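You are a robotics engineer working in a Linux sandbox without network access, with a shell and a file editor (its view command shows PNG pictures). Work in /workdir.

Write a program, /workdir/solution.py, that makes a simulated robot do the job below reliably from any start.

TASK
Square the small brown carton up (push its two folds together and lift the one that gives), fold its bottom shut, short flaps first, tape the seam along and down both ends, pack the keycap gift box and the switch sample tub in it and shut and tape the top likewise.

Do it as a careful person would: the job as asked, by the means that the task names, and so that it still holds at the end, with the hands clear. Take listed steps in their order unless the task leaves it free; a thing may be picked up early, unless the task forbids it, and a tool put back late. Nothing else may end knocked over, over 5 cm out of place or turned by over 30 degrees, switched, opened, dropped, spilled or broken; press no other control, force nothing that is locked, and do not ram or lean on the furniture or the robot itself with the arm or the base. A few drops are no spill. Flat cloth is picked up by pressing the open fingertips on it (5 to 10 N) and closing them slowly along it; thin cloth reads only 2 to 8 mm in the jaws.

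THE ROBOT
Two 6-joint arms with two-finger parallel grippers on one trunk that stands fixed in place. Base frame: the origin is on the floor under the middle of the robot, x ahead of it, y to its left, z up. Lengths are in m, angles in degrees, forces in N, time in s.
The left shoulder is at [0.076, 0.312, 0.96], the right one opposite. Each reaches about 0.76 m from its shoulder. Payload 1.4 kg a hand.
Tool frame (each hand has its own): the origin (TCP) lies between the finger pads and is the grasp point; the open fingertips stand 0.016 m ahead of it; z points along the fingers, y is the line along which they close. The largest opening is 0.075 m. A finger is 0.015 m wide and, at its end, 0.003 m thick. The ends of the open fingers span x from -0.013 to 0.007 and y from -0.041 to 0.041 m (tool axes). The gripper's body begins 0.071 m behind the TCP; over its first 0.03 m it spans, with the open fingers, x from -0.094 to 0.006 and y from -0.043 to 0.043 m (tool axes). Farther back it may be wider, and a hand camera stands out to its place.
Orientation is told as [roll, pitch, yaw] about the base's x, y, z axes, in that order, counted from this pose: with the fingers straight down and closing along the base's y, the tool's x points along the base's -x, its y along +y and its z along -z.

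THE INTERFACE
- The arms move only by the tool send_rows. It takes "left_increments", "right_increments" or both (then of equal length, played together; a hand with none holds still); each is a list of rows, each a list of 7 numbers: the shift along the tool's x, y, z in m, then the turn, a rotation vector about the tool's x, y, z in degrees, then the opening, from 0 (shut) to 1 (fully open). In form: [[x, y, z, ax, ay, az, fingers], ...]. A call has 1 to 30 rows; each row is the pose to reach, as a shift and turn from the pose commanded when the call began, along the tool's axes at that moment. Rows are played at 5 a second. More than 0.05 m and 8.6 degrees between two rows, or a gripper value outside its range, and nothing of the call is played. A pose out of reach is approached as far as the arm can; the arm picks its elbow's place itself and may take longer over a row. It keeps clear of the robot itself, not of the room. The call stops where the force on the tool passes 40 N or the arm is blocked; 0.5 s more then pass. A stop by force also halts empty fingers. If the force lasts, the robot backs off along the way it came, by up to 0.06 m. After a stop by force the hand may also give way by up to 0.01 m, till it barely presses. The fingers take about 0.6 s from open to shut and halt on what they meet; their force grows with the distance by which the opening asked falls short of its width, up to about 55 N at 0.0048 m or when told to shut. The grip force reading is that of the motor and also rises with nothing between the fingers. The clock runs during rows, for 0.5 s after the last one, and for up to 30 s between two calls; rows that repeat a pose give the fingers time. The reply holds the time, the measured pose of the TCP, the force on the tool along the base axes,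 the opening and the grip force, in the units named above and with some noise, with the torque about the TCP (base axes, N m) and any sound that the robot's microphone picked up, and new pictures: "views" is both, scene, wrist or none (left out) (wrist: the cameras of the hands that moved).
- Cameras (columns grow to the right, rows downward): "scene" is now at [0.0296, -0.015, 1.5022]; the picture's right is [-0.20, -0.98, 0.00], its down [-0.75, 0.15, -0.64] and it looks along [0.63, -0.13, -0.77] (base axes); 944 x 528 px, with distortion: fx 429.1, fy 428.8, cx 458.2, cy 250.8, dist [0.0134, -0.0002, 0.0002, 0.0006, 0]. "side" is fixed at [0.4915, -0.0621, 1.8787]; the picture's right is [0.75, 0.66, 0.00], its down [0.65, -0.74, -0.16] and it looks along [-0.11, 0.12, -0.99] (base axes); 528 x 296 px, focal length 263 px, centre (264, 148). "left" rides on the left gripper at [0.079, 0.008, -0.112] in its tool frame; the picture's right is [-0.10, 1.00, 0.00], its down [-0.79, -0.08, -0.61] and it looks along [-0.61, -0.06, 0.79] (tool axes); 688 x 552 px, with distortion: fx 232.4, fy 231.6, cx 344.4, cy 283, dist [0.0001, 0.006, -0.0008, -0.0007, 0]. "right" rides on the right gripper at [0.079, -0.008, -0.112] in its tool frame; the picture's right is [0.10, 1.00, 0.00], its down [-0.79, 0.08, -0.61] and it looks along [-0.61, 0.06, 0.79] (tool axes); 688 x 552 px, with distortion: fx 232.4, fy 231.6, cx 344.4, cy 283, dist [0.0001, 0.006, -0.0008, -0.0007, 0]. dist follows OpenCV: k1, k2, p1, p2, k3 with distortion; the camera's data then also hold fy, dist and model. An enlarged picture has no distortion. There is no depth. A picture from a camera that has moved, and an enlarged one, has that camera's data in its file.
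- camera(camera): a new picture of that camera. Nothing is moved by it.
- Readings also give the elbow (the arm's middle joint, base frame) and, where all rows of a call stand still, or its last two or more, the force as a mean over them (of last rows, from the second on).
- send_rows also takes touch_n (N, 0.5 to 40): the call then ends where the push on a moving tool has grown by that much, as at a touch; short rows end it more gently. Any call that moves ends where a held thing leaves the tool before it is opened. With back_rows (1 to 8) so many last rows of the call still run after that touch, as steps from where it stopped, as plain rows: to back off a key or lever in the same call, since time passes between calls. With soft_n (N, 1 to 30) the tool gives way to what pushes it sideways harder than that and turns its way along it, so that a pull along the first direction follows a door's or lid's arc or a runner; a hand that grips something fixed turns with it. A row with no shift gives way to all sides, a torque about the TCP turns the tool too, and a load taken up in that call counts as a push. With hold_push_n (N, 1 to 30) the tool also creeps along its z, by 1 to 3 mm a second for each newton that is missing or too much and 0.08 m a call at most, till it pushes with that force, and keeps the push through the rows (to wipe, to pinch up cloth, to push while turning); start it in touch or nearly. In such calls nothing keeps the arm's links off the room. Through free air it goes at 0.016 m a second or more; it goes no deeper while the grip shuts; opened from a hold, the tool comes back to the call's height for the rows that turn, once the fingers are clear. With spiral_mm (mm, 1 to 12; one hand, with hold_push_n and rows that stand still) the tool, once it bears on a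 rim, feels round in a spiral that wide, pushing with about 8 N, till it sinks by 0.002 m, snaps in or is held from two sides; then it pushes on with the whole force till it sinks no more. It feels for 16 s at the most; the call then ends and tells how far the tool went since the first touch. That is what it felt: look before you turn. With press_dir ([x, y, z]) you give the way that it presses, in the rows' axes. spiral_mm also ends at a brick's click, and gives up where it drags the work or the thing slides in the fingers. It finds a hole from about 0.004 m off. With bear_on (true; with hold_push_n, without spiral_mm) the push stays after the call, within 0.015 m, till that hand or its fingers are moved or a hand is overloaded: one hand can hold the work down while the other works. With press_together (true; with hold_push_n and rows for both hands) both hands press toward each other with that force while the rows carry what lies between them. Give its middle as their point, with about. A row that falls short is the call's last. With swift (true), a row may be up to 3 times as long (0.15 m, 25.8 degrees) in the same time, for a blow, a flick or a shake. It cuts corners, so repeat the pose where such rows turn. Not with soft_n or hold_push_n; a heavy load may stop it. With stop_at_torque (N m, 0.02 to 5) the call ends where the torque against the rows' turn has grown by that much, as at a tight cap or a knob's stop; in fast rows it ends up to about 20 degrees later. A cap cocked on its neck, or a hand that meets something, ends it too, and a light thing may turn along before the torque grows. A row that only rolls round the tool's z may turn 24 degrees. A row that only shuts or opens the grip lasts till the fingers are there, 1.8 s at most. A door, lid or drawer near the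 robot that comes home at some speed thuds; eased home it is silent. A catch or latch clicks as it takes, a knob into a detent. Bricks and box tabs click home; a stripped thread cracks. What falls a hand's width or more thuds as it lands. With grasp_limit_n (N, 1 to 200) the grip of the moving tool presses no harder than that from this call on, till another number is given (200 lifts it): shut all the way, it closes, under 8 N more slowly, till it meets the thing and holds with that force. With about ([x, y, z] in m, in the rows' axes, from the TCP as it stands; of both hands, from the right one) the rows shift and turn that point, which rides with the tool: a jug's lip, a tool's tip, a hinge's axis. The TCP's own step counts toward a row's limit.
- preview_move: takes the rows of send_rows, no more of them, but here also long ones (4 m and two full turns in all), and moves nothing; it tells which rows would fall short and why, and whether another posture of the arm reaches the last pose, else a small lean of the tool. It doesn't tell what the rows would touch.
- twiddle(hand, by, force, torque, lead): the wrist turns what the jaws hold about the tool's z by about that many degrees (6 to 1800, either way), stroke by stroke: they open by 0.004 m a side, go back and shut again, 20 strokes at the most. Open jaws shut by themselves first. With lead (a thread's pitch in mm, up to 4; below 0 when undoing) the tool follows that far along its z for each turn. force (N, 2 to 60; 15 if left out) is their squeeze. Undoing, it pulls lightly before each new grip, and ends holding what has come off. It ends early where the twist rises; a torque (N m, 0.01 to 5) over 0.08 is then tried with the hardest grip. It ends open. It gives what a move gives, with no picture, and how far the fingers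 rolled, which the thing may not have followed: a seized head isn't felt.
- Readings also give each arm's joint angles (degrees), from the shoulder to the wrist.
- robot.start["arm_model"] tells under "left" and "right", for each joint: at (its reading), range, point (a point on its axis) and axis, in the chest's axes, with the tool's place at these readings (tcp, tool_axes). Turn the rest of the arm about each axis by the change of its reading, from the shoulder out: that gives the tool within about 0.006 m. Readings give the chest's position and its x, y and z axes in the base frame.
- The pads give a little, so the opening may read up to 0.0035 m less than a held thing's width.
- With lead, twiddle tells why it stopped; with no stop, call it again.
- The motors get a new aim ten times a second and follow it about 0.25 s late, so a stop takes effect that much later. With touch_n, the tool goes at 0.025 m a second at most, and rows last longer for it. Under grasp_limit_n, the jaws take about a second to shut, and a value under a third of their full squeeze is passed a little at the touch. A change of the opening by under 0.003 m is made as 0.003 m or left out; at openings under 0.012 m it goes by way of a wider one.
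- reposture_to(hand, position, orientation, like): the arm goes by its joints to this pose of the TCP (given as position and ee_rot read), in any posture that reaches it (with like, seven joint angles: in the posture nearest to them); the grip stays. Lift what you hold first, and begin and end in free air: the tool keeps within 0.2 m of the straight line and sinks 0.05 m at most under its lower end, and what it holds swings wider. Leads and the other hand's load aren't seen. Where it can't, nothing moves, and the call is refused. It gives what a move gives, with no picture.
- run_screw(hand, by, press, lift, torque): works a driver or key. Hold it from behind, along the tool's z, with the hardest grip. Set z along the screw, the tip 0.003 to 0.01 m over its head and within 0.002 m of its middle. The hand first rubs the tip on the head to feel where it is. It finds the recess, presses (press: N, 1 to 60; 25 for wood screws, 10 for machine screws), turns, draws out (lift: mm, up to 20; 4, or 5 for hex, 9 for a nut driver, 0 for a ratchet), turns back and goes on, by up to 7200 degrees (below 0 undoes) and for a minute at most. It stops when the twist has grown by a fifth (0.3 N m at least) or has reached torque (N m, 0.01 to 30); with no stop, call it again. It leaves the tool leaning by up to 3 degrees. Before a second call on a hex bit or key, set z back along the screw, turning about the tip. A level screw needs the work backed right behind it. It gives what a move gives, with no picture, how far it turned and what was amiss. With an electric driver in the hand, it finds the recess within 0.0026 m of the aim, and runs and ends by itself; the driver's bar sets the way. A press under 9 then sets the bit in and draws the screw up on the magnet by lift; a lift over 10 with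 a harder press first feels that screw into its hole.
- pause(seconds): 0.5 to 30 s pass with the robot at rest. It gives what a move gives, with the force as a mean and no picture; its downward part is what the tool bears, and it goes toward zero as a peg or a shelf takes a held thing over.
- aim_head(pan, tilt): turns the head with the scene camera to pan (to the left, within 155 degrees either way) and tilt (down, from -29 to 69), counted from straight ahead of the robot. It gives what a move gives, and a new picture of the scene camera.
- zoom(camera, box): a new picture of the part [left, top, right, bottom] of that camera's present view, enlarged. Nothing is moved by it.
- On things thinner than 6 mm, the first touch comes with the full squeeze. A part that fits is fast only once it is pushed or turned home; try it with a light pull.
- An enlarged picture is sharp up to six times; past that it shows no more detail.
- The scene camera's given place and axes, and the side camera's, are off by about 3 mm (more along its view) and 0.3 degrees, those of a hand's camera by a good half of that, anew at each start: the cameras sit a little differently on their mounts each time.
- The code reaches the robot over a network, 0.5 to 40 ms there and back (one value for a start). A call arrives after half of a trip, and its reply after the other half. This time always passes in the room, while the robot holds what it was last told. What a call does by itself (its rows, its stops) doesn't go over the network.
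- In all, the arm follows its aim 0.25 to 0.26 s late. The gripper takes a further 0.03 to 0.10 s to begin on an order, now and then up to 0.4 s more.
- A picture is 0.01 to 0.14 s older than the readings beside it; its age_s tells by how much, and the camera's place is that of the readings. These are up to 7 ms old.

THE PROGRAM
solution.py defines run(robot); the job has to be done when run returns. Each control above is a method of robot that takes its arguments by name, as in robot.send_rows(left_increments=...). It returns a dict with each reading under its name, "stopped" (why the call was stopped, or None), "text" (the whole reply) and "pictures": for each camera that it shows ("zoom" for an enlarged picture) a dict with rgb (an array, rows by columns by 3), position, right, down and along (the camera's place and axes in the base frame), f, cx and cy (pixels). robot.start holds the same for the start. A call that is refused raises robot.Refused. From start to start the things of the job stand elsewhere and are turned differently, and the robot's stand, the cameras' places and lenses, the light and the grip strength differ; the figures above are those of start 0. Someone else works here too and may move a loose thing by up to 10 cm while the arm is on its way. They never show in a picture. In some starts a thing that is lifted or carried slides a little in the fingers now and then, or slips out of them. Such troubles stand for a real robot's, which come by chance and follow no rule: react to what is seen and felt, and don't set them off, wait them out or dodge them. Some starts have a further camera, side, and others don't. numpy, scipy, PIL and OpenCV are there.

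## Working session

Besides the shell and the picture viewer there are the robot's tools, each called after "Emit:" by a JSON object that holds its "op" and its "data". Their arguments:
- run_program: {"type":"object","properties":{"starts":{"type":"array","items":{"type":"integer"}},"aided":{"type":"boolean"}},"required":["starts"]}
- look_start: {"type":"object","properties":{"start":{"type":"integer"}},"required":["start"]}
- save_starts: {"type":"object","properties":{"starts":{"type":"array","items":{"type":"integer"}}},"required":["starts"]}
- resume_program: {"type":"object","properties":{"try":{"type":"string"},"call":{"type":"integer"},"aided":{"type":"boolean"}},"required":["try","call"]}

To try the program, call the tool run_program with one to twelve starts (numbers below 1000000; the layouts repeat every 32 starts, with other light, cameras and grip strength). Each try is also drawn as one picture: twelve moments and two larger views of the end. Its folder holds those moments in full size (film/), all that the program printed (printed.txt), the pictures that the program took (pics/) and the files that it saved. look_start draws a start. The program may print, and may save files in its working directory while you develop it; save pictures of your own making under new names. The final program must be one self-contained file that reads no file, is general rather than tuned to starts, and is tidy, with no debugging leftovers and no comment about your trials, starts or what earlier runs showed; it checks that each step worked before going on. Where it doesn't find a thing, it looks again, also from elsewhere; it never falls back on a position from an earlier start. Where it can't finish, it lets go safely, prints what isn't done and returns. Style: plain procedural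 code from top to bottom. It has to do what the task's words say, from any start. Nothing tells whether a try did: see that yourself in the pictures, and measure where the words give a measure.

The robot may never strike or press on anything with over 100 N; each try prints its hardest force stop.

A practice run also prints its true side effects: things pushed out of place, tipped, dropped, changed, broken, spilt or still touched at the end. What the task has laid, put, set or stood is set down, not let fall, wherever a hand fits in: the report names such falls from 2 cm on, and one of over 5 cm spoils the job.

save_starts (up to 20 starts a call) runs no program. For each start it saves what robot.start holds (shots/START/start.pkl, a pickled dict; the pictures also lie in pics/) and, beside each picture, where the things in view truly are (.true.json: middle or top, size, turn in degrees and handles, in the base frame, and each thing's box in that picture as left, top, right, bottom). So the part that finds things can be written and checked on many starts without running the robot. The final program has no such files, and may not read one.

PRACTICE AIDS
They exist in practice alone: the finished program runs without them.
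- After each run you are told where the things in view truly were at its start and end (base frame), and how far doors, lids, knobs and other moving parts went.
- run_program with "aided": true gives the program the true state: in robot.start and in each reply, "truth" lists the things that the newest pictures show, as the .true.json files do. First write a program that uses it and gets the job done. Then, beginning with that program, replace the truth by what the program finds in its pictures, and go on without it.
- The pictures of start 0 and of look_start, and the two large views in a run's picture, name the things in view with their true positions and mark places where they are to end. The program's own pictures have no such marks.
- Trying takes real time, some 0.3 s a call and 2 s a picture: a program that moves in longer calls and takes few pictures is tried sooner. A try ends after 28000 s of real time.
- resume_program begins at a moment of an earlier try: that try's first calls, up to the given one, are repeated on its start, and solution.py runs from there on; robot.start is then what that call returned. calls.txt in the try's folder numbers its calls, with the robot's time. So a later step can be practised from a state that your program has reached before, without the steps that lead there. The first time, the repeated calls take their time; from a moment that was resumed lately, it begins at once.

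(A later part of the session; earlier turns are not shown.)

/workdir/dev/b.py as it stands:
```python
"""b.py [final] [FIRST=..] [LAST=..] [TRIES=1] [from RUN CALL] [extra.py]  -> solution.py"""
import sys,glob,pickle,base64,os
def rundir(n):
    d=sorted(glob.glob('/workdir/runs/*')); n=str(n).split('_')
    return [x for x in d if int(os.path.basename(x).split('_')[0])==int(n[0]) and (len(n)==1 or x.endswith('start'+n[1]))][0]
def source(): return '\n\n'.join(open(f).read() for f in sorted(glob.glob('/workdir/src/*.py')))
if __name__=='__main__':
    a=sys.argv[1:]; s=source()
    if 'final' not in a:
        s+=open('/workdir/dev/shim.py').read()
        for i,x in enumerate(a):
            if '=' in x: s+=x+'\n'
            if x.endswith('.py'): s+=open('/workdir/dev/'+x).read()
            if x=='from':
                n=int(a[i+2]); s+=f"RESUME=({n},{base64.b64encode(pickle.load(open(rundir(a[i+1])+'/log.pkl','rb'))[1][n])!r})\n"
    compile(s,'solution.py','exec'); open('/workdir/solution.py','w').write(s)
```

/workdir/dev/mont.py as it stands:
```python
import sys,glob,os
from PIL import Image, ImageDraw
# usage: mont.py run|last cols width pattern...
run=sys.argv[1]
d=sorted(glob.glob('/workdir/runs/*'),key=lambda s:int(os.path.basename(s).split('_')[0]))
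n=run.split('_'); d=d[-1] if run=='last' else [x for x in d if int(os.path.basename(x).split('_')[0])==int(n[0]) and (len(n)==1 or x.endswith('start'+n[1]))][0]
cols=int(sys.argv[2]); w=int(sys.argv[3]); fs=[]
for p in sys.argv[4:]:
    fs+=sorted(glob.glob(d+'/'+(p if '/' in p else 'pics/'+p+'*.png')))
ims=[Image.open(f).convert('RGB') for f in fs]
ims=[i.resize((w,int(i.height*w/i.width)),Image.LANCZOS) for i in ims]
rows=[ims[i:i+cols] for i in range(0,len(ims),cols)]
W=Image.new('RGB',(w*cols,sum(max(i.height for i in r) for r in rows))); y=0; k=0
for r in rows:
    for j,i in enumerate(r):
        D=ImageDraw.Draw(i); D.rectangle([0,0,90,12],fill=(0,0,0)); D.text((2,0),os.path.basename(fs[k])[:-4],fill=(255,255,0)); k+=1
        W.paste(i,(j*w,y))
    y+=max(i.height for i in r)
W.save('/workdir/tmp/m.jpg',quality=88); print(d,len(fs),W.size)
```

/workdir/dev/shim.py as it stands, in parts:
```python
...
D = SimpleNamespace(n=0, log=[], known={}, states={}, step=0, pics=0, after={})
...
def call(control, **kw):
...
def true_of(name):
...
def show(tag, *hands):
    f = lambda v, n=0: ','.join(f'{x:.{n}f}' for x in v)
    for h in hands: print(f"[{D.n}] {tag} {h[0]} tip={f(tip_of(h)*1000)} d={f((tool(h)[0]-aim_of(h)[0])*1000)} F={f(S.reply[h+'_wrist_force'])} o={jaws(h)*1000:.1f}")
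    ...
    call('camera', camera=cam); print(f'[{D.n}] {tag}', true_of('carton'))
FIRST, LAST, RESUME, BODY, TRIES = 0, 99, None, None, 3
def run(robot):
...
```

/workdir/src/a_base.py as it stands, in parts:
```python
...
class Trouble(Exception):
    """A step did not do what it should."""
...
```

Emit:
{"op": "run_program", "data": {"starts": [18,3,0,7], "aided": true}}

```text
start 18: the program ran to its end; ended at 333 s after 161 calls; force stops 0; side effects: none; picture: runs/067_start18/film.png
truly, at the start (base frame, m): small brown carton middle [0.476, -0.118, 0.742], turned -89.0 degrees; keycap gift box middle [0.51, 0.196, 0.758], turned -162.0 degrees; small brown carton inside top [0.431, -0.119, 0.818], turned -89.0 degrees; switch sample tub middle [0.338, 0.175, 0.761], turned 173.0 degrees; small brown carton front bottom flap middle [0.387, -0.119, 0.742], turned to 0.0 degrees (shut 90.0, open 0.0); small brown carton left bottom flap middle [0.39, -0.084, 0.748], turned to 0.0 degrees (shut 90.0, open 0.0); small brown carton back bottom flap middle [0.389, -0.269, 0.751], turned to 0.0 degrees (shut 90.0, open 0.0); small brown carton left wall middle [0.475, -0.083, 0.748], turned to 2.0 degrees (shut 90.0, open 0.0); small brown carton back wall middle [0.478, -0.268, 0.751], turned to 178.0 degrees (shut 90.0, open 0.0); small brown carton left top flap middle [0.56, -0.082, 0.748], turned to 0.0 degrees (shut 90.0, open 0.0); small brown carton front top flap middle [0.565, -0.117, 0.742], turned to 0.0 degrees (shut 90.0, open 0.0); small brown carton back top flap middle [0.567, -0.267, 0.751], turned to 0.0 degrees (shut 90.0, open 0.0); folded green t-shirt middle [0.436, 0.514, 0.77], turned -89.0 degrees; folded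 green t-shirt middle [0.433, 0.505, 0.75], turned -91.0 degrees; macro pad leaflet middle [0.721, -0.2, 0.873], turned 90.0 degrees; teal tape gun middle [0.554, -0.506, 0.769], turned 3.0 degrees
truly, at the end (base frame, m): small brown carton middle [0.373, -0.21, 0.866], turned -36.0 degrees; keycap gift box middle [0.358, 0.267, 0.758], turned -180.0 degrees; small brown carton inside top [0.418, -0.148, 0.911], turned -36.0 degrees; switch sample tub middle [0.484, 0.266, 0.761], turned 172.0 degrees; small brown carton front bottom flap middle [0.389, -0.188, 0.944], turned to 45.6 degrees (shut 90.0, open 0.0); folded green t-shirt middle [0.436, 0.514, 0.77], turned -89.0 degrees; small brown carton right bottom flap middle [0.481, -0.191, 0.91], turned to 94.8 degrees (shut 90.0, open 0.0); folded green t-shirt middle [0.433, 0.505, 0.75], turned -91.0 degrees; teal tape gun middle [0.449, -0.525, 0.769], turned 30.0 degrees; small brown carton front top flap middle [0.373, -0.21, 0.778], turned to 0.8 degrees (shut 90.0, open 0.0); small brown carton right wall middle [0.512, -0.215, 0.866], turned to 87.4 degrees (shut 90.0, open 0.0); small brown carton left bottom flap middle [0.36, -0.108, 0.91], turned to 95.2 degrees (shut 90.0, open 0.0); small brown carton left wall middle [0.33, -0.084, 0.866], turned to 87.4 degrees (shut 90.0, open 0.0); small brown carton back bottom flap middle [0.467, -0.09, 0.955], turned to 1.5 degrees (shut 90.0, open 0.0); small brown carton right top flap middle [0.511, -0.215, 0.782], turned to -0.0 degrees (shut 90.0, open 0.0); small brown carton back wall middle [0.468, -0.089, 0.866], turned to 92.6 degrees (shut 90.0, open 0.0)
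truly, parts that move: small brown carton front bottom flap turns from 90 (shut) to 0 (open) degrees: 0 at the start, -1.5 to 90.4 on the way, 45.6 at the end; small brown carton left bottom flap turns from 90 (shut) to 0 (open) degrees: 0 at the start, 0 to 157.5 on the way, 95.2 at the end; small brown carton back bottom flap turns from 90 (shut) to 0 (open) degrees: 0 at the start, -12 to 11.6 on the way, 1.5 at the end; small brown carton left wall turns from 90 (shut) to 0 (open) degrees: 2 at the start, 2 to 135 on the way, 87.4 at the end; small brown carton back wall turns from 90 (shut) to 0 (open) degrees: 178 at the start, 45 to 178 on the way, 92.6 at the end; small brown carton left top flap turns from 90 (shut) to 0 (open) degrees: 0 at the start, 0 to 0 on the way, 0 at the end; small brown carton front top flap turns from 90 (shut) to 0 (open) degrees: 0 at the start, 0 to 12.6 on the way, 0.8 at the end; small brown carton back top flap turns from 90 (shut) to 0 (open) degrees: 0 at the start, -2 to 1.2 on the way, -0.9 at the end
room
[40] gift box 509,192 y19 v1.00 e.90 c.70 T 510,196,758 y-162
[42] w gift box 508,196 y20 v.66 e.89 c.83 T 510,196,758 y-162
[51] w gift box 357,265 y-0 v.66 e.90 c.91 T 358,267,758 y-180
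[52] tub 338,172 y0 v1.01 e.92 c.93 T 338,175,761 y173
[54] w tub 335,174 y0 v.59 e.81 c.92 T 338,175,761 y173
[63] w tub 481,265 y0 v.50 e.69 c.97 T 484,266,761 y172
== 2 [64] t107 squaring the carton up
[65] carton 476,-197 y1 s2 v1.00 e.60 c.93 T 477,-193,742 y1 Kw=178 lw=2
[68] carton 476,-197 y1 v.81 e.55 c.92 T 477,-193,742 y1 Kw=178 lw=2
[74] carton 445,-168 y1 v1.00 e.62 c.90 T 444,-165,742 y1 Kw=178 lw=2
[77] carton 445,-169 y1 v1.00 e.58 c.90 T 444,-165,742 y1 Kw=178 lw=2
[83] carton 444,-150 y1 s31 v.98 e.62 c.88 T 443,-147,742 y1 Kw=149 lw=31
[86] carton 443,-159 y1 s18 v1.00 e.63 c.88 T 443,-156,742 y1 Kw=163 lw=17
[100] carton 439,-80 y1 s90 v1.00 e.66 c.83 T 439,-76,742 y1 Kw=90 lw=90 rw=90
== 3 [100] t198 standing the carton bottom up
[101] carton 439,-80 y0 f1 v1.00 e.66 c.83 T 439,-76,742 y1 Kw=90 lw=90 rw=90
[103] carton 439,-79 y0 v.83 e.62 c.84 T 439,-76,742 y1 Kw=90 lw=90 rw=90
== 4 [119] t236 folding the bottom's short flaps
[120] carton 417,-6 y7 f-1 n-1 v1.00 e.57 c.75 T 418,-4,866 y9 t90 Kw=94 lw=86 rw=86
[121] carton 417,-6 y7 l2 r1 v1.00 e.56 c.75 T 418,-4,866 y9 t90 Kw=94 lw=86 rw=86
[124] carton 417,-5 y6 v1.00 e.56 c.74 T 418,-4,866 y9 t90 Kw=94 lw=86 rw=86
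[131] carton 418,-5 y7 l93 r91 v1.00 e.69 c.76 T 418,-3,866 y8 t90 lbf=95 rbf=95 Kw=93 lw=87 rw=87
== 5 [131] t274 turning the carton for taping
[132] carton 420,-7 y8 f2 n-3 v1.00 e.68 c.75 T 418,-3,866 y8 t90 lbf=95 rbf=95 Kw=93 lw=87 rw=87
[134] carton 420,-6 y7 v.96 e.68 c.76 T 418,-3,866 y8 t90 lbf=95 rbf=95 Kw=93 lw=87 rw=87
[141] carton 440,-130 y45 f2 n-2 v.98 e.58 c.86 T 441,-128,866 y45 t90 lbf=95 rbf=95 Kw=93 lw=87 rw=87
== 6 [141] t297 turning the tape gun
[142] gun 554,-508 y2 v1.00 e.92 c.89 T 554,-506,769 y3
[144] w gun 558,-514 y2 v.58 e.87 c.82 T 554,-506,769 y3
[151] gun 447,-527 y29 v1.00 e.87 c.89 T 449,-525,769 y30
== 7 [151] t311 shutting and taping the bottom
[152] carton 440,-131 y45 f2 n-2 v.98 e.59 c.86 T 441,-128,866 y45 t90 lbf=95 rbf=95 Kw=93 lw=87 rw=87
[155] carton 440,-131 y45 v.98 e.59 c.85 T 441,-128,866 y45 t90 lbf=95 rbf=95 Kw=93 lw=87 rw=87
[161] carton 420,-152 y54 f3 n44 v1.00 e.64 c.90 T 421,-150,866 y54 t90 fbf=46 lbf=95 rbf=95 Kw=93 lw=87 rw=87
EXC Trouble('a long flap did not fold') ['shut_and_tape:1389', 'fold_long_flaps:1215', 'check:38']

start 3: the program ran to its end; ended at 179 s after 85 calls; force stops 0; side effects: none; picture: runs/067_start3/film.png
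truly, at the start (base frame, m): small brown carton middle [0.407, -0.033, 0.742], turned -95.0 degrees; keycap gift box middle [0.382, 0.204, 0.758], turned -169.0 degrees; small brown carton inside top [0.363, -0.029, 0.818], turned -95.0 degrees; switch sample tub middle [0.513, 0.301, 0.761], turned 41.0 degrees; folded green t-shirt middle [0.386, 0.564, 0.77], turned -89.0 degrees; folded green t-shirt middle [0.383, 0.555, 0.75], turned -91.0 degrees; teal tape gun middle [0.473, -0.458, 0.769], turned -2.0 degrees; small brown carton right bottom flap middle [0.306, -0.21, 0.744], turned to -0.0 degrees (shut 90.0, open 0.0); small brown carton right wall middle [0.391, -0.218, 0.744], turned to 2.0 degrees (shut 90.0, open 0.0); small brown carton back bottom flap middle [0.306, -0.175, 0.751], turned to 0.0 degrees (shut 90.0, open 0.0); small brown carton back wall middle [0.394, -0.183, 0.751], turned to 178.0 degrees (shut 90.0, open 0.0); small brown carton back top flap middle [0.483, -0.19, 0.751], turned to 0.0 degrees (shut 90.0, open 0.0)
truly, at the end (base frame, m): small brown carton middle [0.421, -0.025, 0.742], turned -99.0 degrees; keycap gift box middle [0.338, 0.263, 0.758], turned 180.0 degrees; small brown carton inside top [0.377, -0.018, 0.818], turned -99.0 degrees; switch sample tub middle [0.513, 0.301, 0.761], turned 41.0 degrees; small brown carton back bottom flap middle [0.326, -0.059, 0.886], turned to 1.6 degrees (shut 90.0, open 0.0); small brown carton back wall middle [0.413, -0.074, 0.887], turned to 109.1 degrees (shut 90.0, open 0.0); small brown carton left bottom flap middle [0.352, 0.075, 0.815], turned to 0.0 degrees (shut 90.0, open 0.0); small brown carton left wall middle [0.436, 0.061, 0.815], turned to 70.9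 degrees (shut 90.0, open 0.0); small brown carton front bottom flap middle [0.334, -0.011, 0.742], turned to 0.7 degrees (shut 90.0, open 0.0); small brown carton right bottom flap middle [0.315, -0.146, 0.814], turned to -0.0 degrees (shut 90.0, open 0.0); small brown carton back top flap middle [0.501, -0.088, 0.887], turned to 0.0 degrees (shut 90.0, open 0.0); small brown carton right wall middle [0.399, -0.16, 0.814], turned to 70.9 degrees (shut 90.0, open 0.0); small brown carton left top flap middle [0.52, 0.047, 0.815], turned to 0.0 degrees (shut 90.0, open 0.0); small brown carton right top flap middle [0.483, -0.174, 0.814], turned to -0.0 degrees (shut 90.0, open 0.0); small brown carton front top flap middle [0.509, -0.04, 0.742], turned to 0.0 degrees (shut 90.0, open 0.0); teal tape gun middle [0.473, -0.458, 0.769], turned -2.0 degrees
truly, parts that move: small brown carton right bottom flap turns from 90 (shut) to 0 (open) degrees: -0 at the start, -0 to -0 on the way, -0 at the end; small brown carton right wall turns from 90 (shut) to 0 (open) degrees: 2 at the start, 2 to 89.7 on the way, 70.9 at the end; small brown carton back bottom flap turns from 90 (shut) to 0 (open) degrees: 0 at the start, 0 to 2.7 on the way, 1.6 at the end; small brown carton back wall turns from 90 (shut) to 0 (open) degrees: 178 at the start, 45 to 178 on the way, 109.1 at the end; small brown carton back top flap turns from 90 (shut) to 0 (open) degrees: 0 at the start, 0 to 0 on the way, 0 at the end; small brown carton left wall turns from 90 (shut) to 0 (open) degrees: 2 at the start, 2 to 135 on the way, 70.9 at the end; small brown carton left bottom flap turns from 90 (shut) to 0 (open) degrees: 0 at the start, 0 to 0 on the way, 0 at the end; small brown carton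 front bottom flap turns from 90 (shut) to 0 (open) degrees: 0 at the start, 0 to 0.7 on the way, 0.7 at the end
== 0 [0] t0 looking round
[4] carton 402,-105 y-5 v1.00 e.70 c.92
[4] gift box 383,205 y11 v1.00 e.84 c.60 T 382,204,758 y-169
[4] tub 513,302 y0 v1.01 e.96 c.91 T 513,301,761 y41
[4] gun 475,-449 y-2 v1.00 e.87 c.84 T 473,-458,769 y-2
[40] carton 403,-105 y-5 v1.00 e.60 c.91 T 400,-108,742 y-5 Kw=178 lw=2 rw=2
left [-0.4  0.7 -0.   0.6 -0.6  0.4  4.6  3.1  0.5 -2.3  2.   0.4  0.3 -0.4] 0.7
right [ 0.2 -0.4  0.9 -1.3 -0.3  0.8  2.7  1.2 -0.4  0.3  0.4 -1.  -0.2 -0.2] 0.65
== 1 [40] t73 making room
[41] gift box 383,204 y11 v1.00 e.85 c.64 T 382,204,758 y-169
[43] w gift box 384,209 y12 v.66 e.85 c.81 T 382,204,758 y-169
[52] w gift box 340,266 y0 v.66 e.91 c.68 T 338,263,758 y180
== 2 [53] t94 squaring the carton up
[54] carton 403,-105 y-5 s2 v1.00 e.59 c.90 T 400,-108,742 y-5 Kw=178 lw=2 rw=2
[57] carton 403,-105 y-5 v1.00 e.54 c.88 T 400,-108,742 y-5 Kw=178 lw=2 rw=2
[63] carton 406,-87 y-5 s30 v.98 e.54 c.84 T 402,-91,742 y-5 Kw=148 lw=32 rw=2
[66] carton 405,-97 y-5 s17 v1.00 e.53 c.83 T 402,-100,742 y-5 Kw=162 lw=18 rw=2
[80] carton 405,-22 y-5 s90 v1.00 e.57 c.82 T 404,-22,742 y-5 Kw=90 lw=90 rw=90
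== 3 [80] t164 standing the carton bottom up
[81] carton 405,-21 y-5 f-1 v1.00 e.58 c.82 T 404,-22,742 y-5 Kw=90 lw=90 rw=90
[83] carton 405,-19 y-5 v.80 e.58 c.80 T 404,-22,742 y-5 Kw=90 lw=90 rw=90
EXC Trouble('the left hand has no hold of the flap') ['stand_up:1098', 'shut_on:822', 'check:38']

start 0: the program ran to its end; ended at 259 s after 125 calls; force stops 1, the hardest at 43 N; side effects: parcel carton left bottom is still touched; parcel carton back bottom is still touched; parcel carton right bottom is still touched; parcel carton front bottom is still touched; picture: runs/067_start0/film.png
truly, at the start (base frame, m): small brown carton middle [0.525, -0.057, 0.742], turned -105.0 degrees; keycap gift box middle [0.503, 0.188, 0.758], turned -30.0 degrees; small brown carton inside top [0.482, -0.045, 0.818], turned -105.0 degrees; switch sample tub middle [0.381, 0.189, 0.761], turned 99.0 degrees; folded green t-shirt middle [0.486, 0.564, 0.77], turned -89.0 degrees; folded green t-shirt middle [0.483, 0.555, 0.75], turned -91.0 degrees; teal tape gun middle [0.527, -0.454, 0.769], turned 11.0 degrees; small brown carton right bottom flap middle [0.394, -0.213, 0.744], turned to -0.0 degrees (shut 90.0, open 0.0); small brown carton back bottom flap middle [0.399, -0.178, 0.751], turned to 0.0 degrees (shut 90.0, open 0.0); small brown carton back wall middle [0.485, -0.202, 0.751], turned to 178.0 degrees (shut 90.0, open 0.0); small brown carton right top flap middle [0.558, -0.258, 0.744], turned to -0.0 degrees (shut 90.0, open 0.0)
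truly, at the end (base frame, m): small brown carton middle [0.342, 0.03, 0.866], turned -19.0 degrees; keycap gift box middle [0.407, 0.265, 0.758], turned 0.0 degrees; small brown carton inside top [0.367, 0.103, 0.909], turned -19.0 degrees; switch sample tub middle [0.545, 0.261, 0.761], turned -6.0 degrees; small brown carton back bottom flap middle [0.488, -0.006, 0.955], turned to -3.7 degrees (shut 90.0, open 0.0); small brown carton front bottom flap middle [0.342, 0.03, 0.955], turned to -2.7 degrees (shut 90.0, open 0.0); small brown carton right bottom flap middle [0.519, -0.024, 0.951], turned to 2.5 degrees (shut 90.0, open 0.0); small brown carton back wall middle [0.486, -0.01, 0.866], turned to 178.0 degrees (shut 90.0, open 0.0); small brown carton left bottom flap middle [0.311, 0.047, 0.951], turned to 3.0 degrees (shut 90.0, open 0.0); small brown carton right wall middle [0.518, -0.028, 0.866], turned to 2.0 degrees (shut 90.0, open 0.0); small brown carton left wall middle [0.31, 0.047, 0.866], turned to 2.0 degrees (shut 90.0, open 0.0); small brown carton right top flap middle [0.517, -0.03, 0.781], turned to -0.0 degrees (shut 90.0, open 0.0); small brown carton back top flap middle [0.488, -0.007, 0.777], turned to -9.4 degrees (shut 90.0, open 0.0); small brown carton front top flap middle [0.34, 0.025, 0.778], turned to -4.6 degrees (shut 90.0, open 0.0); small brown carton left top flap middle [0.31, 0.045, 0.781], turned to 0.0 degrees (shut 90.0, open 0.0); macro pad leaflet middle [0.771, -0.15, 0.873], turned 90.0 degrees
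truly, parts that move: small brown carton right bottom flap turns from 90 (shut) to 0 (open) degrees: -0 at the start, -0 to 2.5 on the way, 2.5 at the end; small brown carton back bottom flap turns from 90 (shut) to 0 (open) degrees: 0 at the start, -13.1 to 1.6 on the way, -3.7 at the end; small brown carton back wall turns from 90 (shut) to 0 (open) degrees: 178 at the start, 45 to 178 on the way, 178 at the end; small brown carton right top flap turns from 90 (shut) to 0 (open) degrees: -0 at the start, -0 to -0 on the way, -0 at the end; small brown carton left bottom flap turns from 90 (shut) to 0 (open) degrees: 0 at the start, 0 to 3 on the way, 3 at the end; small brown carton front bottom flap turns from 90 (shut) to 0 (open) degrees: 0 at the start, -2.7 to 0.2 on the way, -2.7 at the end; small brown carton left wall turns from 90 (shut) to 0 (open) degrees: 2 at the start, 2 to 135 on the way, 2 at the end; small brown carton left top flap turns from 90 (shut) to 0 (open) degrees: 0 at the start, 0 to 0 on the way, 0 at the end
 y-16 v1.00 e.59 c.94
[4] gift box 507,187 y-30 v1.00 e.92 c.64 T 503,188,758 y-30
[4] tub 385,189 y0 v1.01 e.91 c.92 T 381,189,761 y99
[4] gun 528,-452 y11 v1.00 e.92 c.66
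[39] carton 508,-129 y-15 v1.00 e.57 c.90 T 506,-129,742 y-15 Kw=178 lw=2 rw=2
left [  0.    0.3  -0.4  -3.4   0.1  -2.3 -12.5  -1.4  -1.3  -2.5  -1.    0.7   0.4  -0.5] 0.68
right [ 0.2  0.4  0.   1.4  1.7 -0.2  9.2  4.4 -0.5 -0.7 -0.5 -2.7  0.  -0.4] 0.75
== 1 [39] t70 making room
[40] tub 384,189 y0 v1.01 e.96 c.91 T 381,189,761 y99
[42] w tub 381,190 y0 v.62 e.89 c.92 T 381,189,761 y99
[51] w tub 549,265 y0 v.56 e.86 c.94 T 545,261,761 y-6
[52] gift box 506,187 y-30 v1.00 e.93 c.64 T 503,188,758 y-30
[54] w gift box 505,187 y-30 v.70 e.86 c.63 T 503,188,758 y-30
[63] w gift box 410,265 y-1 v.70 e.82 c.69 T 407,265,758 y0
== 2 [64] t111 squaring the carton up
[65] carton 508,-129 y-16 s2 v1.00 e.57 c.90 T 506,-129,742 y-15 Kw=178 lw=2 rw=2
[68] carton 508,-129 y-16 v.84 e.56 c.90 T 506,-129,742 y-15 Kw=178 lw=2 rw=2
[74] carton 444,-135 y2 v1.00 e.58 c.95 T 442,-135,742 y2 Kw=178 lw=2 rw=2
[77] carton 444,-135 y2 v1.00 e.57 c.90 T 442,-135,742 y2 Kw=178 lw=2 rw=2
[83] carton 442,-116 y1 s31 v.98 e.60 c.86 T 439,-116,742 y1 Kw=149 lw=31 rw=2
[86] carton 443,-125 y1 s18 v1.00 e.60 c.87 T 440,-126,742 y1 Kw=163 lw=17 rw=2
[100] carton 438,-46 y1 s90 v1.00 e.61 c.86 T 435,-46,742 y1 Kw=90 lw=90 rw=90
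== 3 [100] t204 standing the carton bottom up
[101] carton 437,-46 y1 f0 v1.00 e.60 c.86 T 435,-46,742 y1 Kw=90 lw=90 rw=90
[103] carton 437,-46 y1 v.81 e.59 c.88 T 435,-46,742 y1 Kw=90 lw=90 rw=90
== 4 [118] t241 folding the bottom's short flaps
[119] carton 416,8 y17 f1 n0 v1.00 e.58 c.83 T 415,-1,866 y17 t90 Kw=99 lw=81 rw=81
[120] carton 415,11 y17 l20 r-6 v1.00 e.64 c.82 T 415,-1,866 y17 t90 Kw=99 lw=81 rw=81
[123] carton 415,11 y17 v1.00 e.59 c.85 T 415,-1,866 y17 t90 Kw=99 lw=81 rw=81
[125] >> stopped in row 29 (left hand): the force on the tool passed its limit at 43 N (the readings are from after the stop); the commanded pose is now the measured one ['stopped in row 29 (left hand): the force on the tool passed its limit at 43 N (the readings are from after the stop); the commanded pose is now the measured one']
EXC Trouble('a move fell short (stopped in row 29 (left hand): the force on the tool passed its limit at 43 N (the readings are from after the stop); the commanded pose is now the measured one)') ['fold_short_flaps:1184', 'fold_pair:1173', 'move:271', 'send:258', 'check:38']

start 7: the program ran to its end; ended at 333 s after 165 calls; force stops 0; side effects: none; picture: runs/067_start7/film.png
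truly, at the start (base frame, m): small brown carton middle [0.534, -0.09, 0.742], turned -104.0 degrees; keycap gift box middle [0.633, 0.107, 0.758], turned 120.0 degrees; small brown carton inside top [0.491, -0.079, 0.818], turned -104.0 degrees; switch sample tub middle [0.523, 0.134, 0.761], turned -35.0 degrees; small brown carton right bottom flap middle [0.406, -0.248, 0.744], turned to -0.0 degrees (shut 90.0, open 0.0); folded green t-shirt middle [0.536, 0.514, 0.77], turned -89.0 degrees; small brown carton back bottom flap middle [0.411, -0.213, 0.751], turned to 0.0 degrees (shut 90.0, open 0.0); folded green t-shirt middle [0.533, 0.505, 0.75], turned -91.0 degrees; small brown carton back wall middle [0.497, -0.235, 0.751], turned to 178.0 degrees (shut 90.0, open 0.0); teal tape gun middle [0.649, -0.515, 0.769], turned 4.0 degrees; small brown carton right top flap middle [0.571, -0.29, 0.744], turned to -0.0 degrees (shut 90.0, open 0.0); small brown carton back top flap middle [0.583, -0.257, 0.751], turned to 0.0 degrees (shut 90.0, open 0.0)
truly, at the end (base frame, m): small brown carton middle [0.425, -0.193, 0.866], turned -29.0 degrees; keycap gift box middle [0.452, 0.261, 0.758], turned 180.0 degrees; small brown carton inside top [0.462, -0.126, 0.911], turned -29.0 degrees; switch sample tub middle [0.56, 0.26, 0.761], turned 10.0 degrees; small brown carton front bottom flap middle [0.438, -0.169, 0.944], turned to 44.9 degrees (shut 90.0, open 0.0); teal tape gun middle [0.463, -0.529, 0.769], turned 34.0 degrees; small brown carton front top flap middle [0.425, -0.192, 0.778], turned to 1.7 degrees (shut 90.0, open 0.0); small brown carton left bottom flap middle [0.4, -0.093, 0.91], turned to 94.9 degrees (shut 90.0, open 0.0);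 folded green t-shirt middle [0.536, 0.514, 0.77], turned -89.0 degrees; small brown carton right bottom flap middle [0.53, -0.162, 0.911], turned to 93.4 degrees (shut 90.0, open 0.0); folded green t-shirt middle [0.533, 0.505, 0.75], turned -91.0 degrees; small brown carton left wall middle [0.368, -0.073, 0.866], turned to 87.4 degrees (shut 90.0, open 0.0); small brown carton right wall middle [0.563, -0.182, 0.866], turned to 87.4 degrees (shut 90.0, open 0.0); small brown carton back bottom flap middle [0.505, -0.063, 0.955], turned to 1.4 degrees (shut 90.0, open 0.0); small brown carton left top flap middle [0.368, -0.073, 0.782], turned to 0.0 degrees (shut 90.0, open 0.0); small brown carton right top flap middle [0.563, -0.183, 0.782], turned to 0.0 degrees (shut 90.0, open 0.0)
truly, parts that move: small brown carton right bottom flap turns from 90 (shut) to 0 (open) degrees: -0 at the start, -0 to 154.5 on the way, 93.4 at the end; small brown carton back bottom flap turns from 90 (shut) to 0 (open) degrees: 0 at the start, -11.6 to 11.9 on the way, 1.4 at the end; small brown carton back wall turns from 90 (shut) to 0 (open) degrees: 178 at the start, 45 to 178 on the way, 92.6 at the end; small brown carton right top flap turns from 90 (shut) to 0 (open) degrees: -0 at the start, -0 to -0 on the way, 0 at the end; small brown carton back top flap turns from 90 (shut) to 0 (open) degrees: 0 at the start, -2 to 1.1 on the way, -1.4 at the end; small brown carton left bottom flap turns from 90 (shut) to 0 (open) degrees: 0 at the start, 0 to 157 on the way, 94.9 at the end; small brown carton front bottom flap turns from 90 (shut) to 0 (open) degrees: 0 at the start, -1.4 to 90.4 on the way, 44.9 at the end; small brown carton left wall turns from 90 (shut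) to 0 (open) degrees: 2 at the start, 2 to 135 on the way, 87.4 at the end
 y0 v.47 e.95 c.98 T 560,260,761 y10
[52] gift box 642,111 y-59 v1.00 e.95 c.57 T 633,107,758 y120
[54] w gift box 652,110 y-60 v.87 e.81 c.77 T 633,107,758 y120
[56] w gift box 647,109 y-60 v.89 e.91 c.76 T 633,107,758 y120
[65] w gift box 460,265 y-1 v.89 e.86 c.74 T 452,261,758 y180
== 2 [66] t109 squaring the carton up
[67] carton 524,-160 y-14 s3 v1.00 e.57 c.88 T 516,-163,742 y-14 Kw=178 lw=2
[70] carton 524,-160 y-14 v.84 e.59 c.85 T 516,-163,742 y-14 Kw=178 lw=2
[76] carton 501,-156 y-3 v1.00 e.58 c.88 T 493,-159,742 y-3 Kw=178 lw=2
[79] carton 501,-157 y-3 v1.00 e.54 c.88 T 493,-159,742 y-3 Kw=178 lw=2
[85] carton 502,-139 y-3 s33 v.98 e.53 c.82 T 494,-141,742 y-3 Kw=149 lw=31
[88] carton 501,-148 y-3 s18 v1.00 e.56 c.84 T 493,-151,742 y-3 Kw=163 lw=17
[102] carton 501,-74 y-3 s90 v1.00 e.59 c.84 T 492,-76,742 y-2 Kw=90 lw=90 rw=90
== 3 [102] t199 standing the carton bottom up
[103] carton 501,-74 y-3 f0 v1.00 e.59 c.84 T 492,-76,742 y-2 Kw=90 lw=90 rw=90
[105] carton 501,-74 y-3 v.80 e.57 c.82 T 492,-76,742 y-2 Kw=90 lw=90 rw=90
== 4 [121] t235 folding the bottom's short flaps
[122] carton 468,27 y23 f0 n-2 v.98 e.52 c.86 T 457,23,866 y23 t90 Kw=93 lw=87 rw=87
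[123] carton 467,29 y22 l3 r-3 v.97 e.52 c.85 T 457,23,866 y23 t90 Kw=93 lw=87 rw=87
[126] carton 467,30 y22 v.97 e.51 c.84 T 457,23,866 y23 t90 Kw=93 lw=87 rw=87
[133] carton 469,29 y22 l95 r91 v.98 e.55 c.91 T 460,25,866 y23 t90 lbf=95 rbf=94 Kw=92 lw=88 rw=88
== 5 [133] t274 turning the carton for taping
[134] carton 469,29 y22 f0 n-3 v.98 e.59 c.91 T 460,25,866 y23 t90 lbf=95 rbf=94 Kw=92 lw=88 rw=88
[136] carton 470,28 y23 v.95 e.56 c.90 T 460,25,866 y23 t90 lbf=95 rbf=94 Kw=92 lw=88 rw=88
[143] carton 490,-108 y52 f2 n-2 v.98 e.59 c.84 T 480,-111,866 y52 t90 lbf=95 rbf=94 Kw=93 lw=87 rw=87
== 6 [143] t295 turning the tape gun
[144] gun 659,-513 y3 v1.00 e.94 c.90
[146] w gun 671,-509 y7 v.57 e.60 c.81 T 649,-515,769 y4
[148] w gun 666,-511 y6 v.65 e.71 c.79 T 649,-515,769 y4
[155] gun 472,-527 y33 v.97 e.89 c.86 T 463,-529,769 y34
== 7 [155] t311 shutting and taping the bottom
[156] carton 489,-107 y52 f2 n-3 v.98 e.59 c.83 T 480,-111,866 y52 t90 lbf=95 rbf=94 Kw=93 lw=87 rw=87
[159] carton 490,-107 y52 v.98 e.58 c.82 T 480,-111,866 y52 t90 lbf=95 rbf=94 Kw=93 lw=87 rw=87
[165] carton 474,-125 y60 f2 n45 v1.00 e.64 c.87 T 465,-128,866 y61 t90 fbf=45 lbf=95 rbf=93 ftf=2 Kw=93 lw=87 rw=87
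EXC Trouble('a long flap did not fold') ['shut_and_tape:1389', 'fold_long_flaps:1215', 'check:38']
```

```bash
cd /workdir/dev; cat > xs.py <<'EOF'
_move=move
def move(ways, **k):
    if any(f.name in SPLIT for f in traceback.extract_stack()[-2:-1]):
        n=len(next(iter(ways.values())))
        for i in range(0,n,EVERY):
            _move({h:w[i:i+EVERY] for h,w in ways.items()}, **k); show('',*ways); call('zoom',camera='scene',box=BOX); print('     ',true_of('carton'))
            for c in CAMS: call('camera',camera=c)
            if D.n>STOP: raise Trouble('enough')
    else: _move(ways, **k)
EOF
sed -i 's/^FIRST, LAST, RESUME, BODY, TRIES = 0, 99, None, None, 3/FIRST, LAST, RESUME, BODY, TRIES, EVERY, CAMS, STOP, BOX = 0, 99, None, None, 3, 1, [], 9999, [300,150,660,352]/' shim.py
python3 b.py LAST=7 TRIES=1 "SPLIT=['fold_pair']" EVERY=2 "CAMS=['left']" STOP=174 from 67_18 151 xs.py; python3 -c "
import json,glob
print(json.load(open(sorted(glob.glob('/workdir/runs/067_start18/pics/*scene.json'))[-1])))" | cut -c1-600
```

```text
{'position': [0.0219, -0.0119, 1.492], 'right': [-0.173, -0.9849, 0.0], 'down': [-0.8349, 0.1467, -0.5305], 'along': [0.5225, -0.0918, -0.8477], 'f': 334.8, 'cx': 458.2, 'cy': 250.8, 'fy': 334.5, 'dist': [0.0134, -0.0002, 0.0002, 0.0006, 0], 'model': 'radial', 'age_s': 0.034}
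```

Emit:
{"op": "resume_program", "data": {"try": "067_start18", "call": 151, "aided": true}}

```text
start 18: the program ran to its end; ended at 326 s after 25 calls; force stops 0; side effects: parcel carton back bottom is still touched; parcel carton front bottom is still touched; picture: runs/068_start18/film.png
truly, at the start (base frame, m): small brown carton middle [0.476, -0.118, 0.742], turned -89.0 degrees; keycap gift box middle [0.51, 0.196, 0.758], turned -162.0 degrees; small brown carton inside top [0.431, -0.119, 0.818], turned -89.0 degrees; switch sample tub middle [0.338, 0.175, 0.761], turned 173.0 degrees; small brown carton front bottom flap middle [0.387, -0.119, 0.742], turned to 0.0 degrees (shut 90.0, open 0.0); small brown carton left bottom flap middle [0.39, -0.084, 0.748], turned to 0.0 degrees (shut 90.0, open 0.0); small brown carton back bottom flap middle [0.389, -0.269, 0.751], turned to 0.0 degrees (shut 90.0, open 0.0); small brown carton left wall middle [0.475, -0.083, 0.748], turned to 2.0 degrees (shut 90.0, open 0.0); small brown carton back wall middle [0.478, -0.268, 0.751], turned to 178.0 degrees (shut 90.0, open 0.0); small brown carton left top flap middle [0.56, -0.082, 0.748], turned to 0.0 degrees (shut 90.0, open 0.0); small brown carton front top flap middle [0.565, -0.117, 0.742], turned to 0.0 degrees (shut 90.0, open 0.0); small brown carton back top flap middle [0.567, -0.267, 0.751], turned to 0.0 degrees (shut 90.0, open 0.0); folded green t-shirt middle [0.436, 0.514, 0.77], turned -89.0 degrees; folded green t-shirt middle [0.433, 0.505, 0.75], turned -91.0 degrees; macro pad leaflet middle [0.721, -0.2, 0.873], turned 90.0 degrees; teal tape gun middle [0.554, -0.506, 0.769], turned 3.0 degrees
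truly, at the end (base frame, m): small brown carton middle [0.379, -0.185, 0.866], turned -44.0 degrees; keycap gift box middle [0.358, 0.267, 0.758], turned -180.0 degrees; small brown carton inside top [0.433, -0.13, 0.911], turned -44.0 degrees; switch sample tub middle [0.484, 0.266, 0.761], turned 172.0 degrees; small brown carton front bottom flap middle [0.4, -0.164, 0.941], turned to 50.9 degrees (shut 90.0, open 0.0); small brown carton back bottom flap middle [0.485, -0.086, 0.954], turned to 13.1 degrees (shut 90.0, open 0.0); small brown carton right bottom flap middle [0.489, -0.183, 0.91], turned to 94.8 degrees (shut 90.0, open 0.0); small brown carton back wall middle [0.491, -0.079, 0.866], turned to 92.6 degrees (shut 90.0, open 0.0); small brown carton left bottom flap middle [0.381, -0.082, 0.91], turned to 95.3 degrees (shut 90.0, open 0.0); small brown carton right wall middle [0.516, -0.21, 0.866], turned to 87.4 degrees (shut 90.0, open 0.0); small brown carton left wall middle [0.355, -0.054, 0.866], turned to 87.4 degrees (shut 90.0, open 0.0); small brown carton front top flap middle [0.382, -0.182, 0.778], turned to 6.0 degrees (shut 90.0, open 0.0); small brown carton back top flap middle [0.492, -0.078, 0.778], turned to -2.8 degrees (shut 90.0, open 0.0); small brown carton right top flap middle [0.515, -0.21, 0.781], turned to -0.0 degrees (shut 90.0, open 0.0); small brown carton left top flap middle [0.355, -0.054, 0.781], turned to 0.0 degrees (shut 90.0, open 0.0); macro pad leaflet middle [0.721, -0.2, 0.873], turned 90.0 degrees
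truly, parts that move: small brown carton front bottom flap turns from 90 (shut) to 0 (open) degrees: 0 at the start, -1.5 to 50.9 on the way, 50.9 at the end; small brown carton left bottom flap turns from 90 (shut) to 0 (open) degrees: 0 at the start, 0 to 157.5 on the way, 95.3 at the end; small brown carton back bottom flap turns from 90 (shut) to 0 (open) degrees: 0 at the start, -12 to 14.8 on the way, 13.1 at the end; small brown carton left wall turns from 90 (shut) to 0 (open) degrees: 2 at the start, 2 to 135 on the way, 87.4 at the end; small brown carton back wall turns from 90 (shut) to 0 (open) degrees: 178 at the start, 45 to 178 on the way, 92.6 at the end; small brown carton left top flap turns from 90 (shut) to 0 (open) degrees: 0 at the start, 0 to 0 on the way, 0 at the end; small brown carton front top flap turns from 90 (shut) to 0 (open) degrees: 0 at the start, 0 to 6 on the way, 6 at the end; small brown carton back top flap turns from 90 (shut) to 0 (open) degrees: 0 at the start, -2.8 to 1.3 on the way, -2.8 at the end
== 7 [151] t311 shutting and taping the bottom
[152] carton 441,-131 y45 f2 n-2 v.98 e.59 c.85 T 441,-128,866 y45 t90 lbf=95 rbf=95 Kw=93 lw=87 rw=87
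[155] carton 441,-131 y45 v.98 e.60 c.85 T 441,-128,866 y45 t90 lbf=95 rbf=95 Kw=93 lw=87 rw=87
[156]  l tip=505,-41,973 d=0,0,-1 F=6,-4,2 o=0.0
[156]  r tip=372,-215,977 d=-1,0,1 F=0,0,2 o=0.0
       T 441,-128,866 y45 t90 lbf=95 rbf=95 Kw=93 lw=87 rw=87
[159]  l tip=490,-57,968 d=1,0,-2 F=-4,3,-2 o=0.0
[159]  r tip=388,-201,971 d=-1,-0,-0 F=-3,-1,-2 o=0.0
       T 441,-128,866 y45 t90 lbf=95 rbf=95 Kw=93 lw=87 rw=87
[162]  l tip=482,-63,970 d=3,3,0 F=-4,5,-2 o=0.0
[162]  r tip=396,-192,972 d=-4,-2,-1 F=-4,-1,-2 o=0.0
       T 441,-127,866 y46 t90 Kbf=2 fbf=3 lbf=95 rbf=95 Kw=93 lw=87 rw=87
[165]  l tip=478,-67,970 d=10,7,1 F=6,0,3 o=0.0
[165]  r tip=402,-187,970 d=-10,-6,-2 F=-5,-4,-0 o=0.0
       T 441,-127,866 y46 t90 Kbf=7 fbf=10 lbf=95 rbf=95 Kw=93 lw=87 rw=87
[168]  l tip=475,-71,967 d=16,10,3 F=-4,9,0 o=0.0
[168]  r tip=406,-181,965 d=-14,-8,-3 F=-8,-5,2 o=0.0
       T 441,-127,866 y46 t90 Kbf=12 fbf=18 lbf=95 rbf=95 Kw=93 lw=87 rw=87
[171]  l tip=474,-75,961 d=22,11,6 F=8,4,7 o=0.0
[171]  r tip=410,-176,957 d=-16,-9,-2 F=-7,-6,2 o=0.0
       T 440,-128,866 y46 t90 Kbf=15 fbf=31 lbf=95 rbf=95 Kw=93 lw=87 rw=87
[174]  l tip=473,-79,951 d=26,10,6 F=8,5,7 o=0.0
[174]  r tip=414,-172,947 d=-15,-7,-1 F=-5,-4,6 o=0.0
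       T 435,-132,866 y46 t90 Kbf=13 fbf=51 lbf=95 rbf=95 Ktf=-3 ftf=6 Kw=93 lw=87 rw=87
EXC Trouble('enough') ['shut_and_tape:1389', 'fold_long_flaps:1211', 'fold_pair:1173', 'move:1631']
```

```bash
cd /workdir/dev; ls ../runs/068_start18/pics | grep png | tail -8; python3 mont.py 68_18 2 640 $(ls ../runs/068_start18/pics | grep png | tail -4 | sed 's/.png//')
```

```text
200_zoom.png
201_left.png
203_zoom.png
204_left.png
206_zoom.png
207_left.png
209_zoom.png
210_left.png
/workdir/runs/068_start18 4 (1280, 1026)
```

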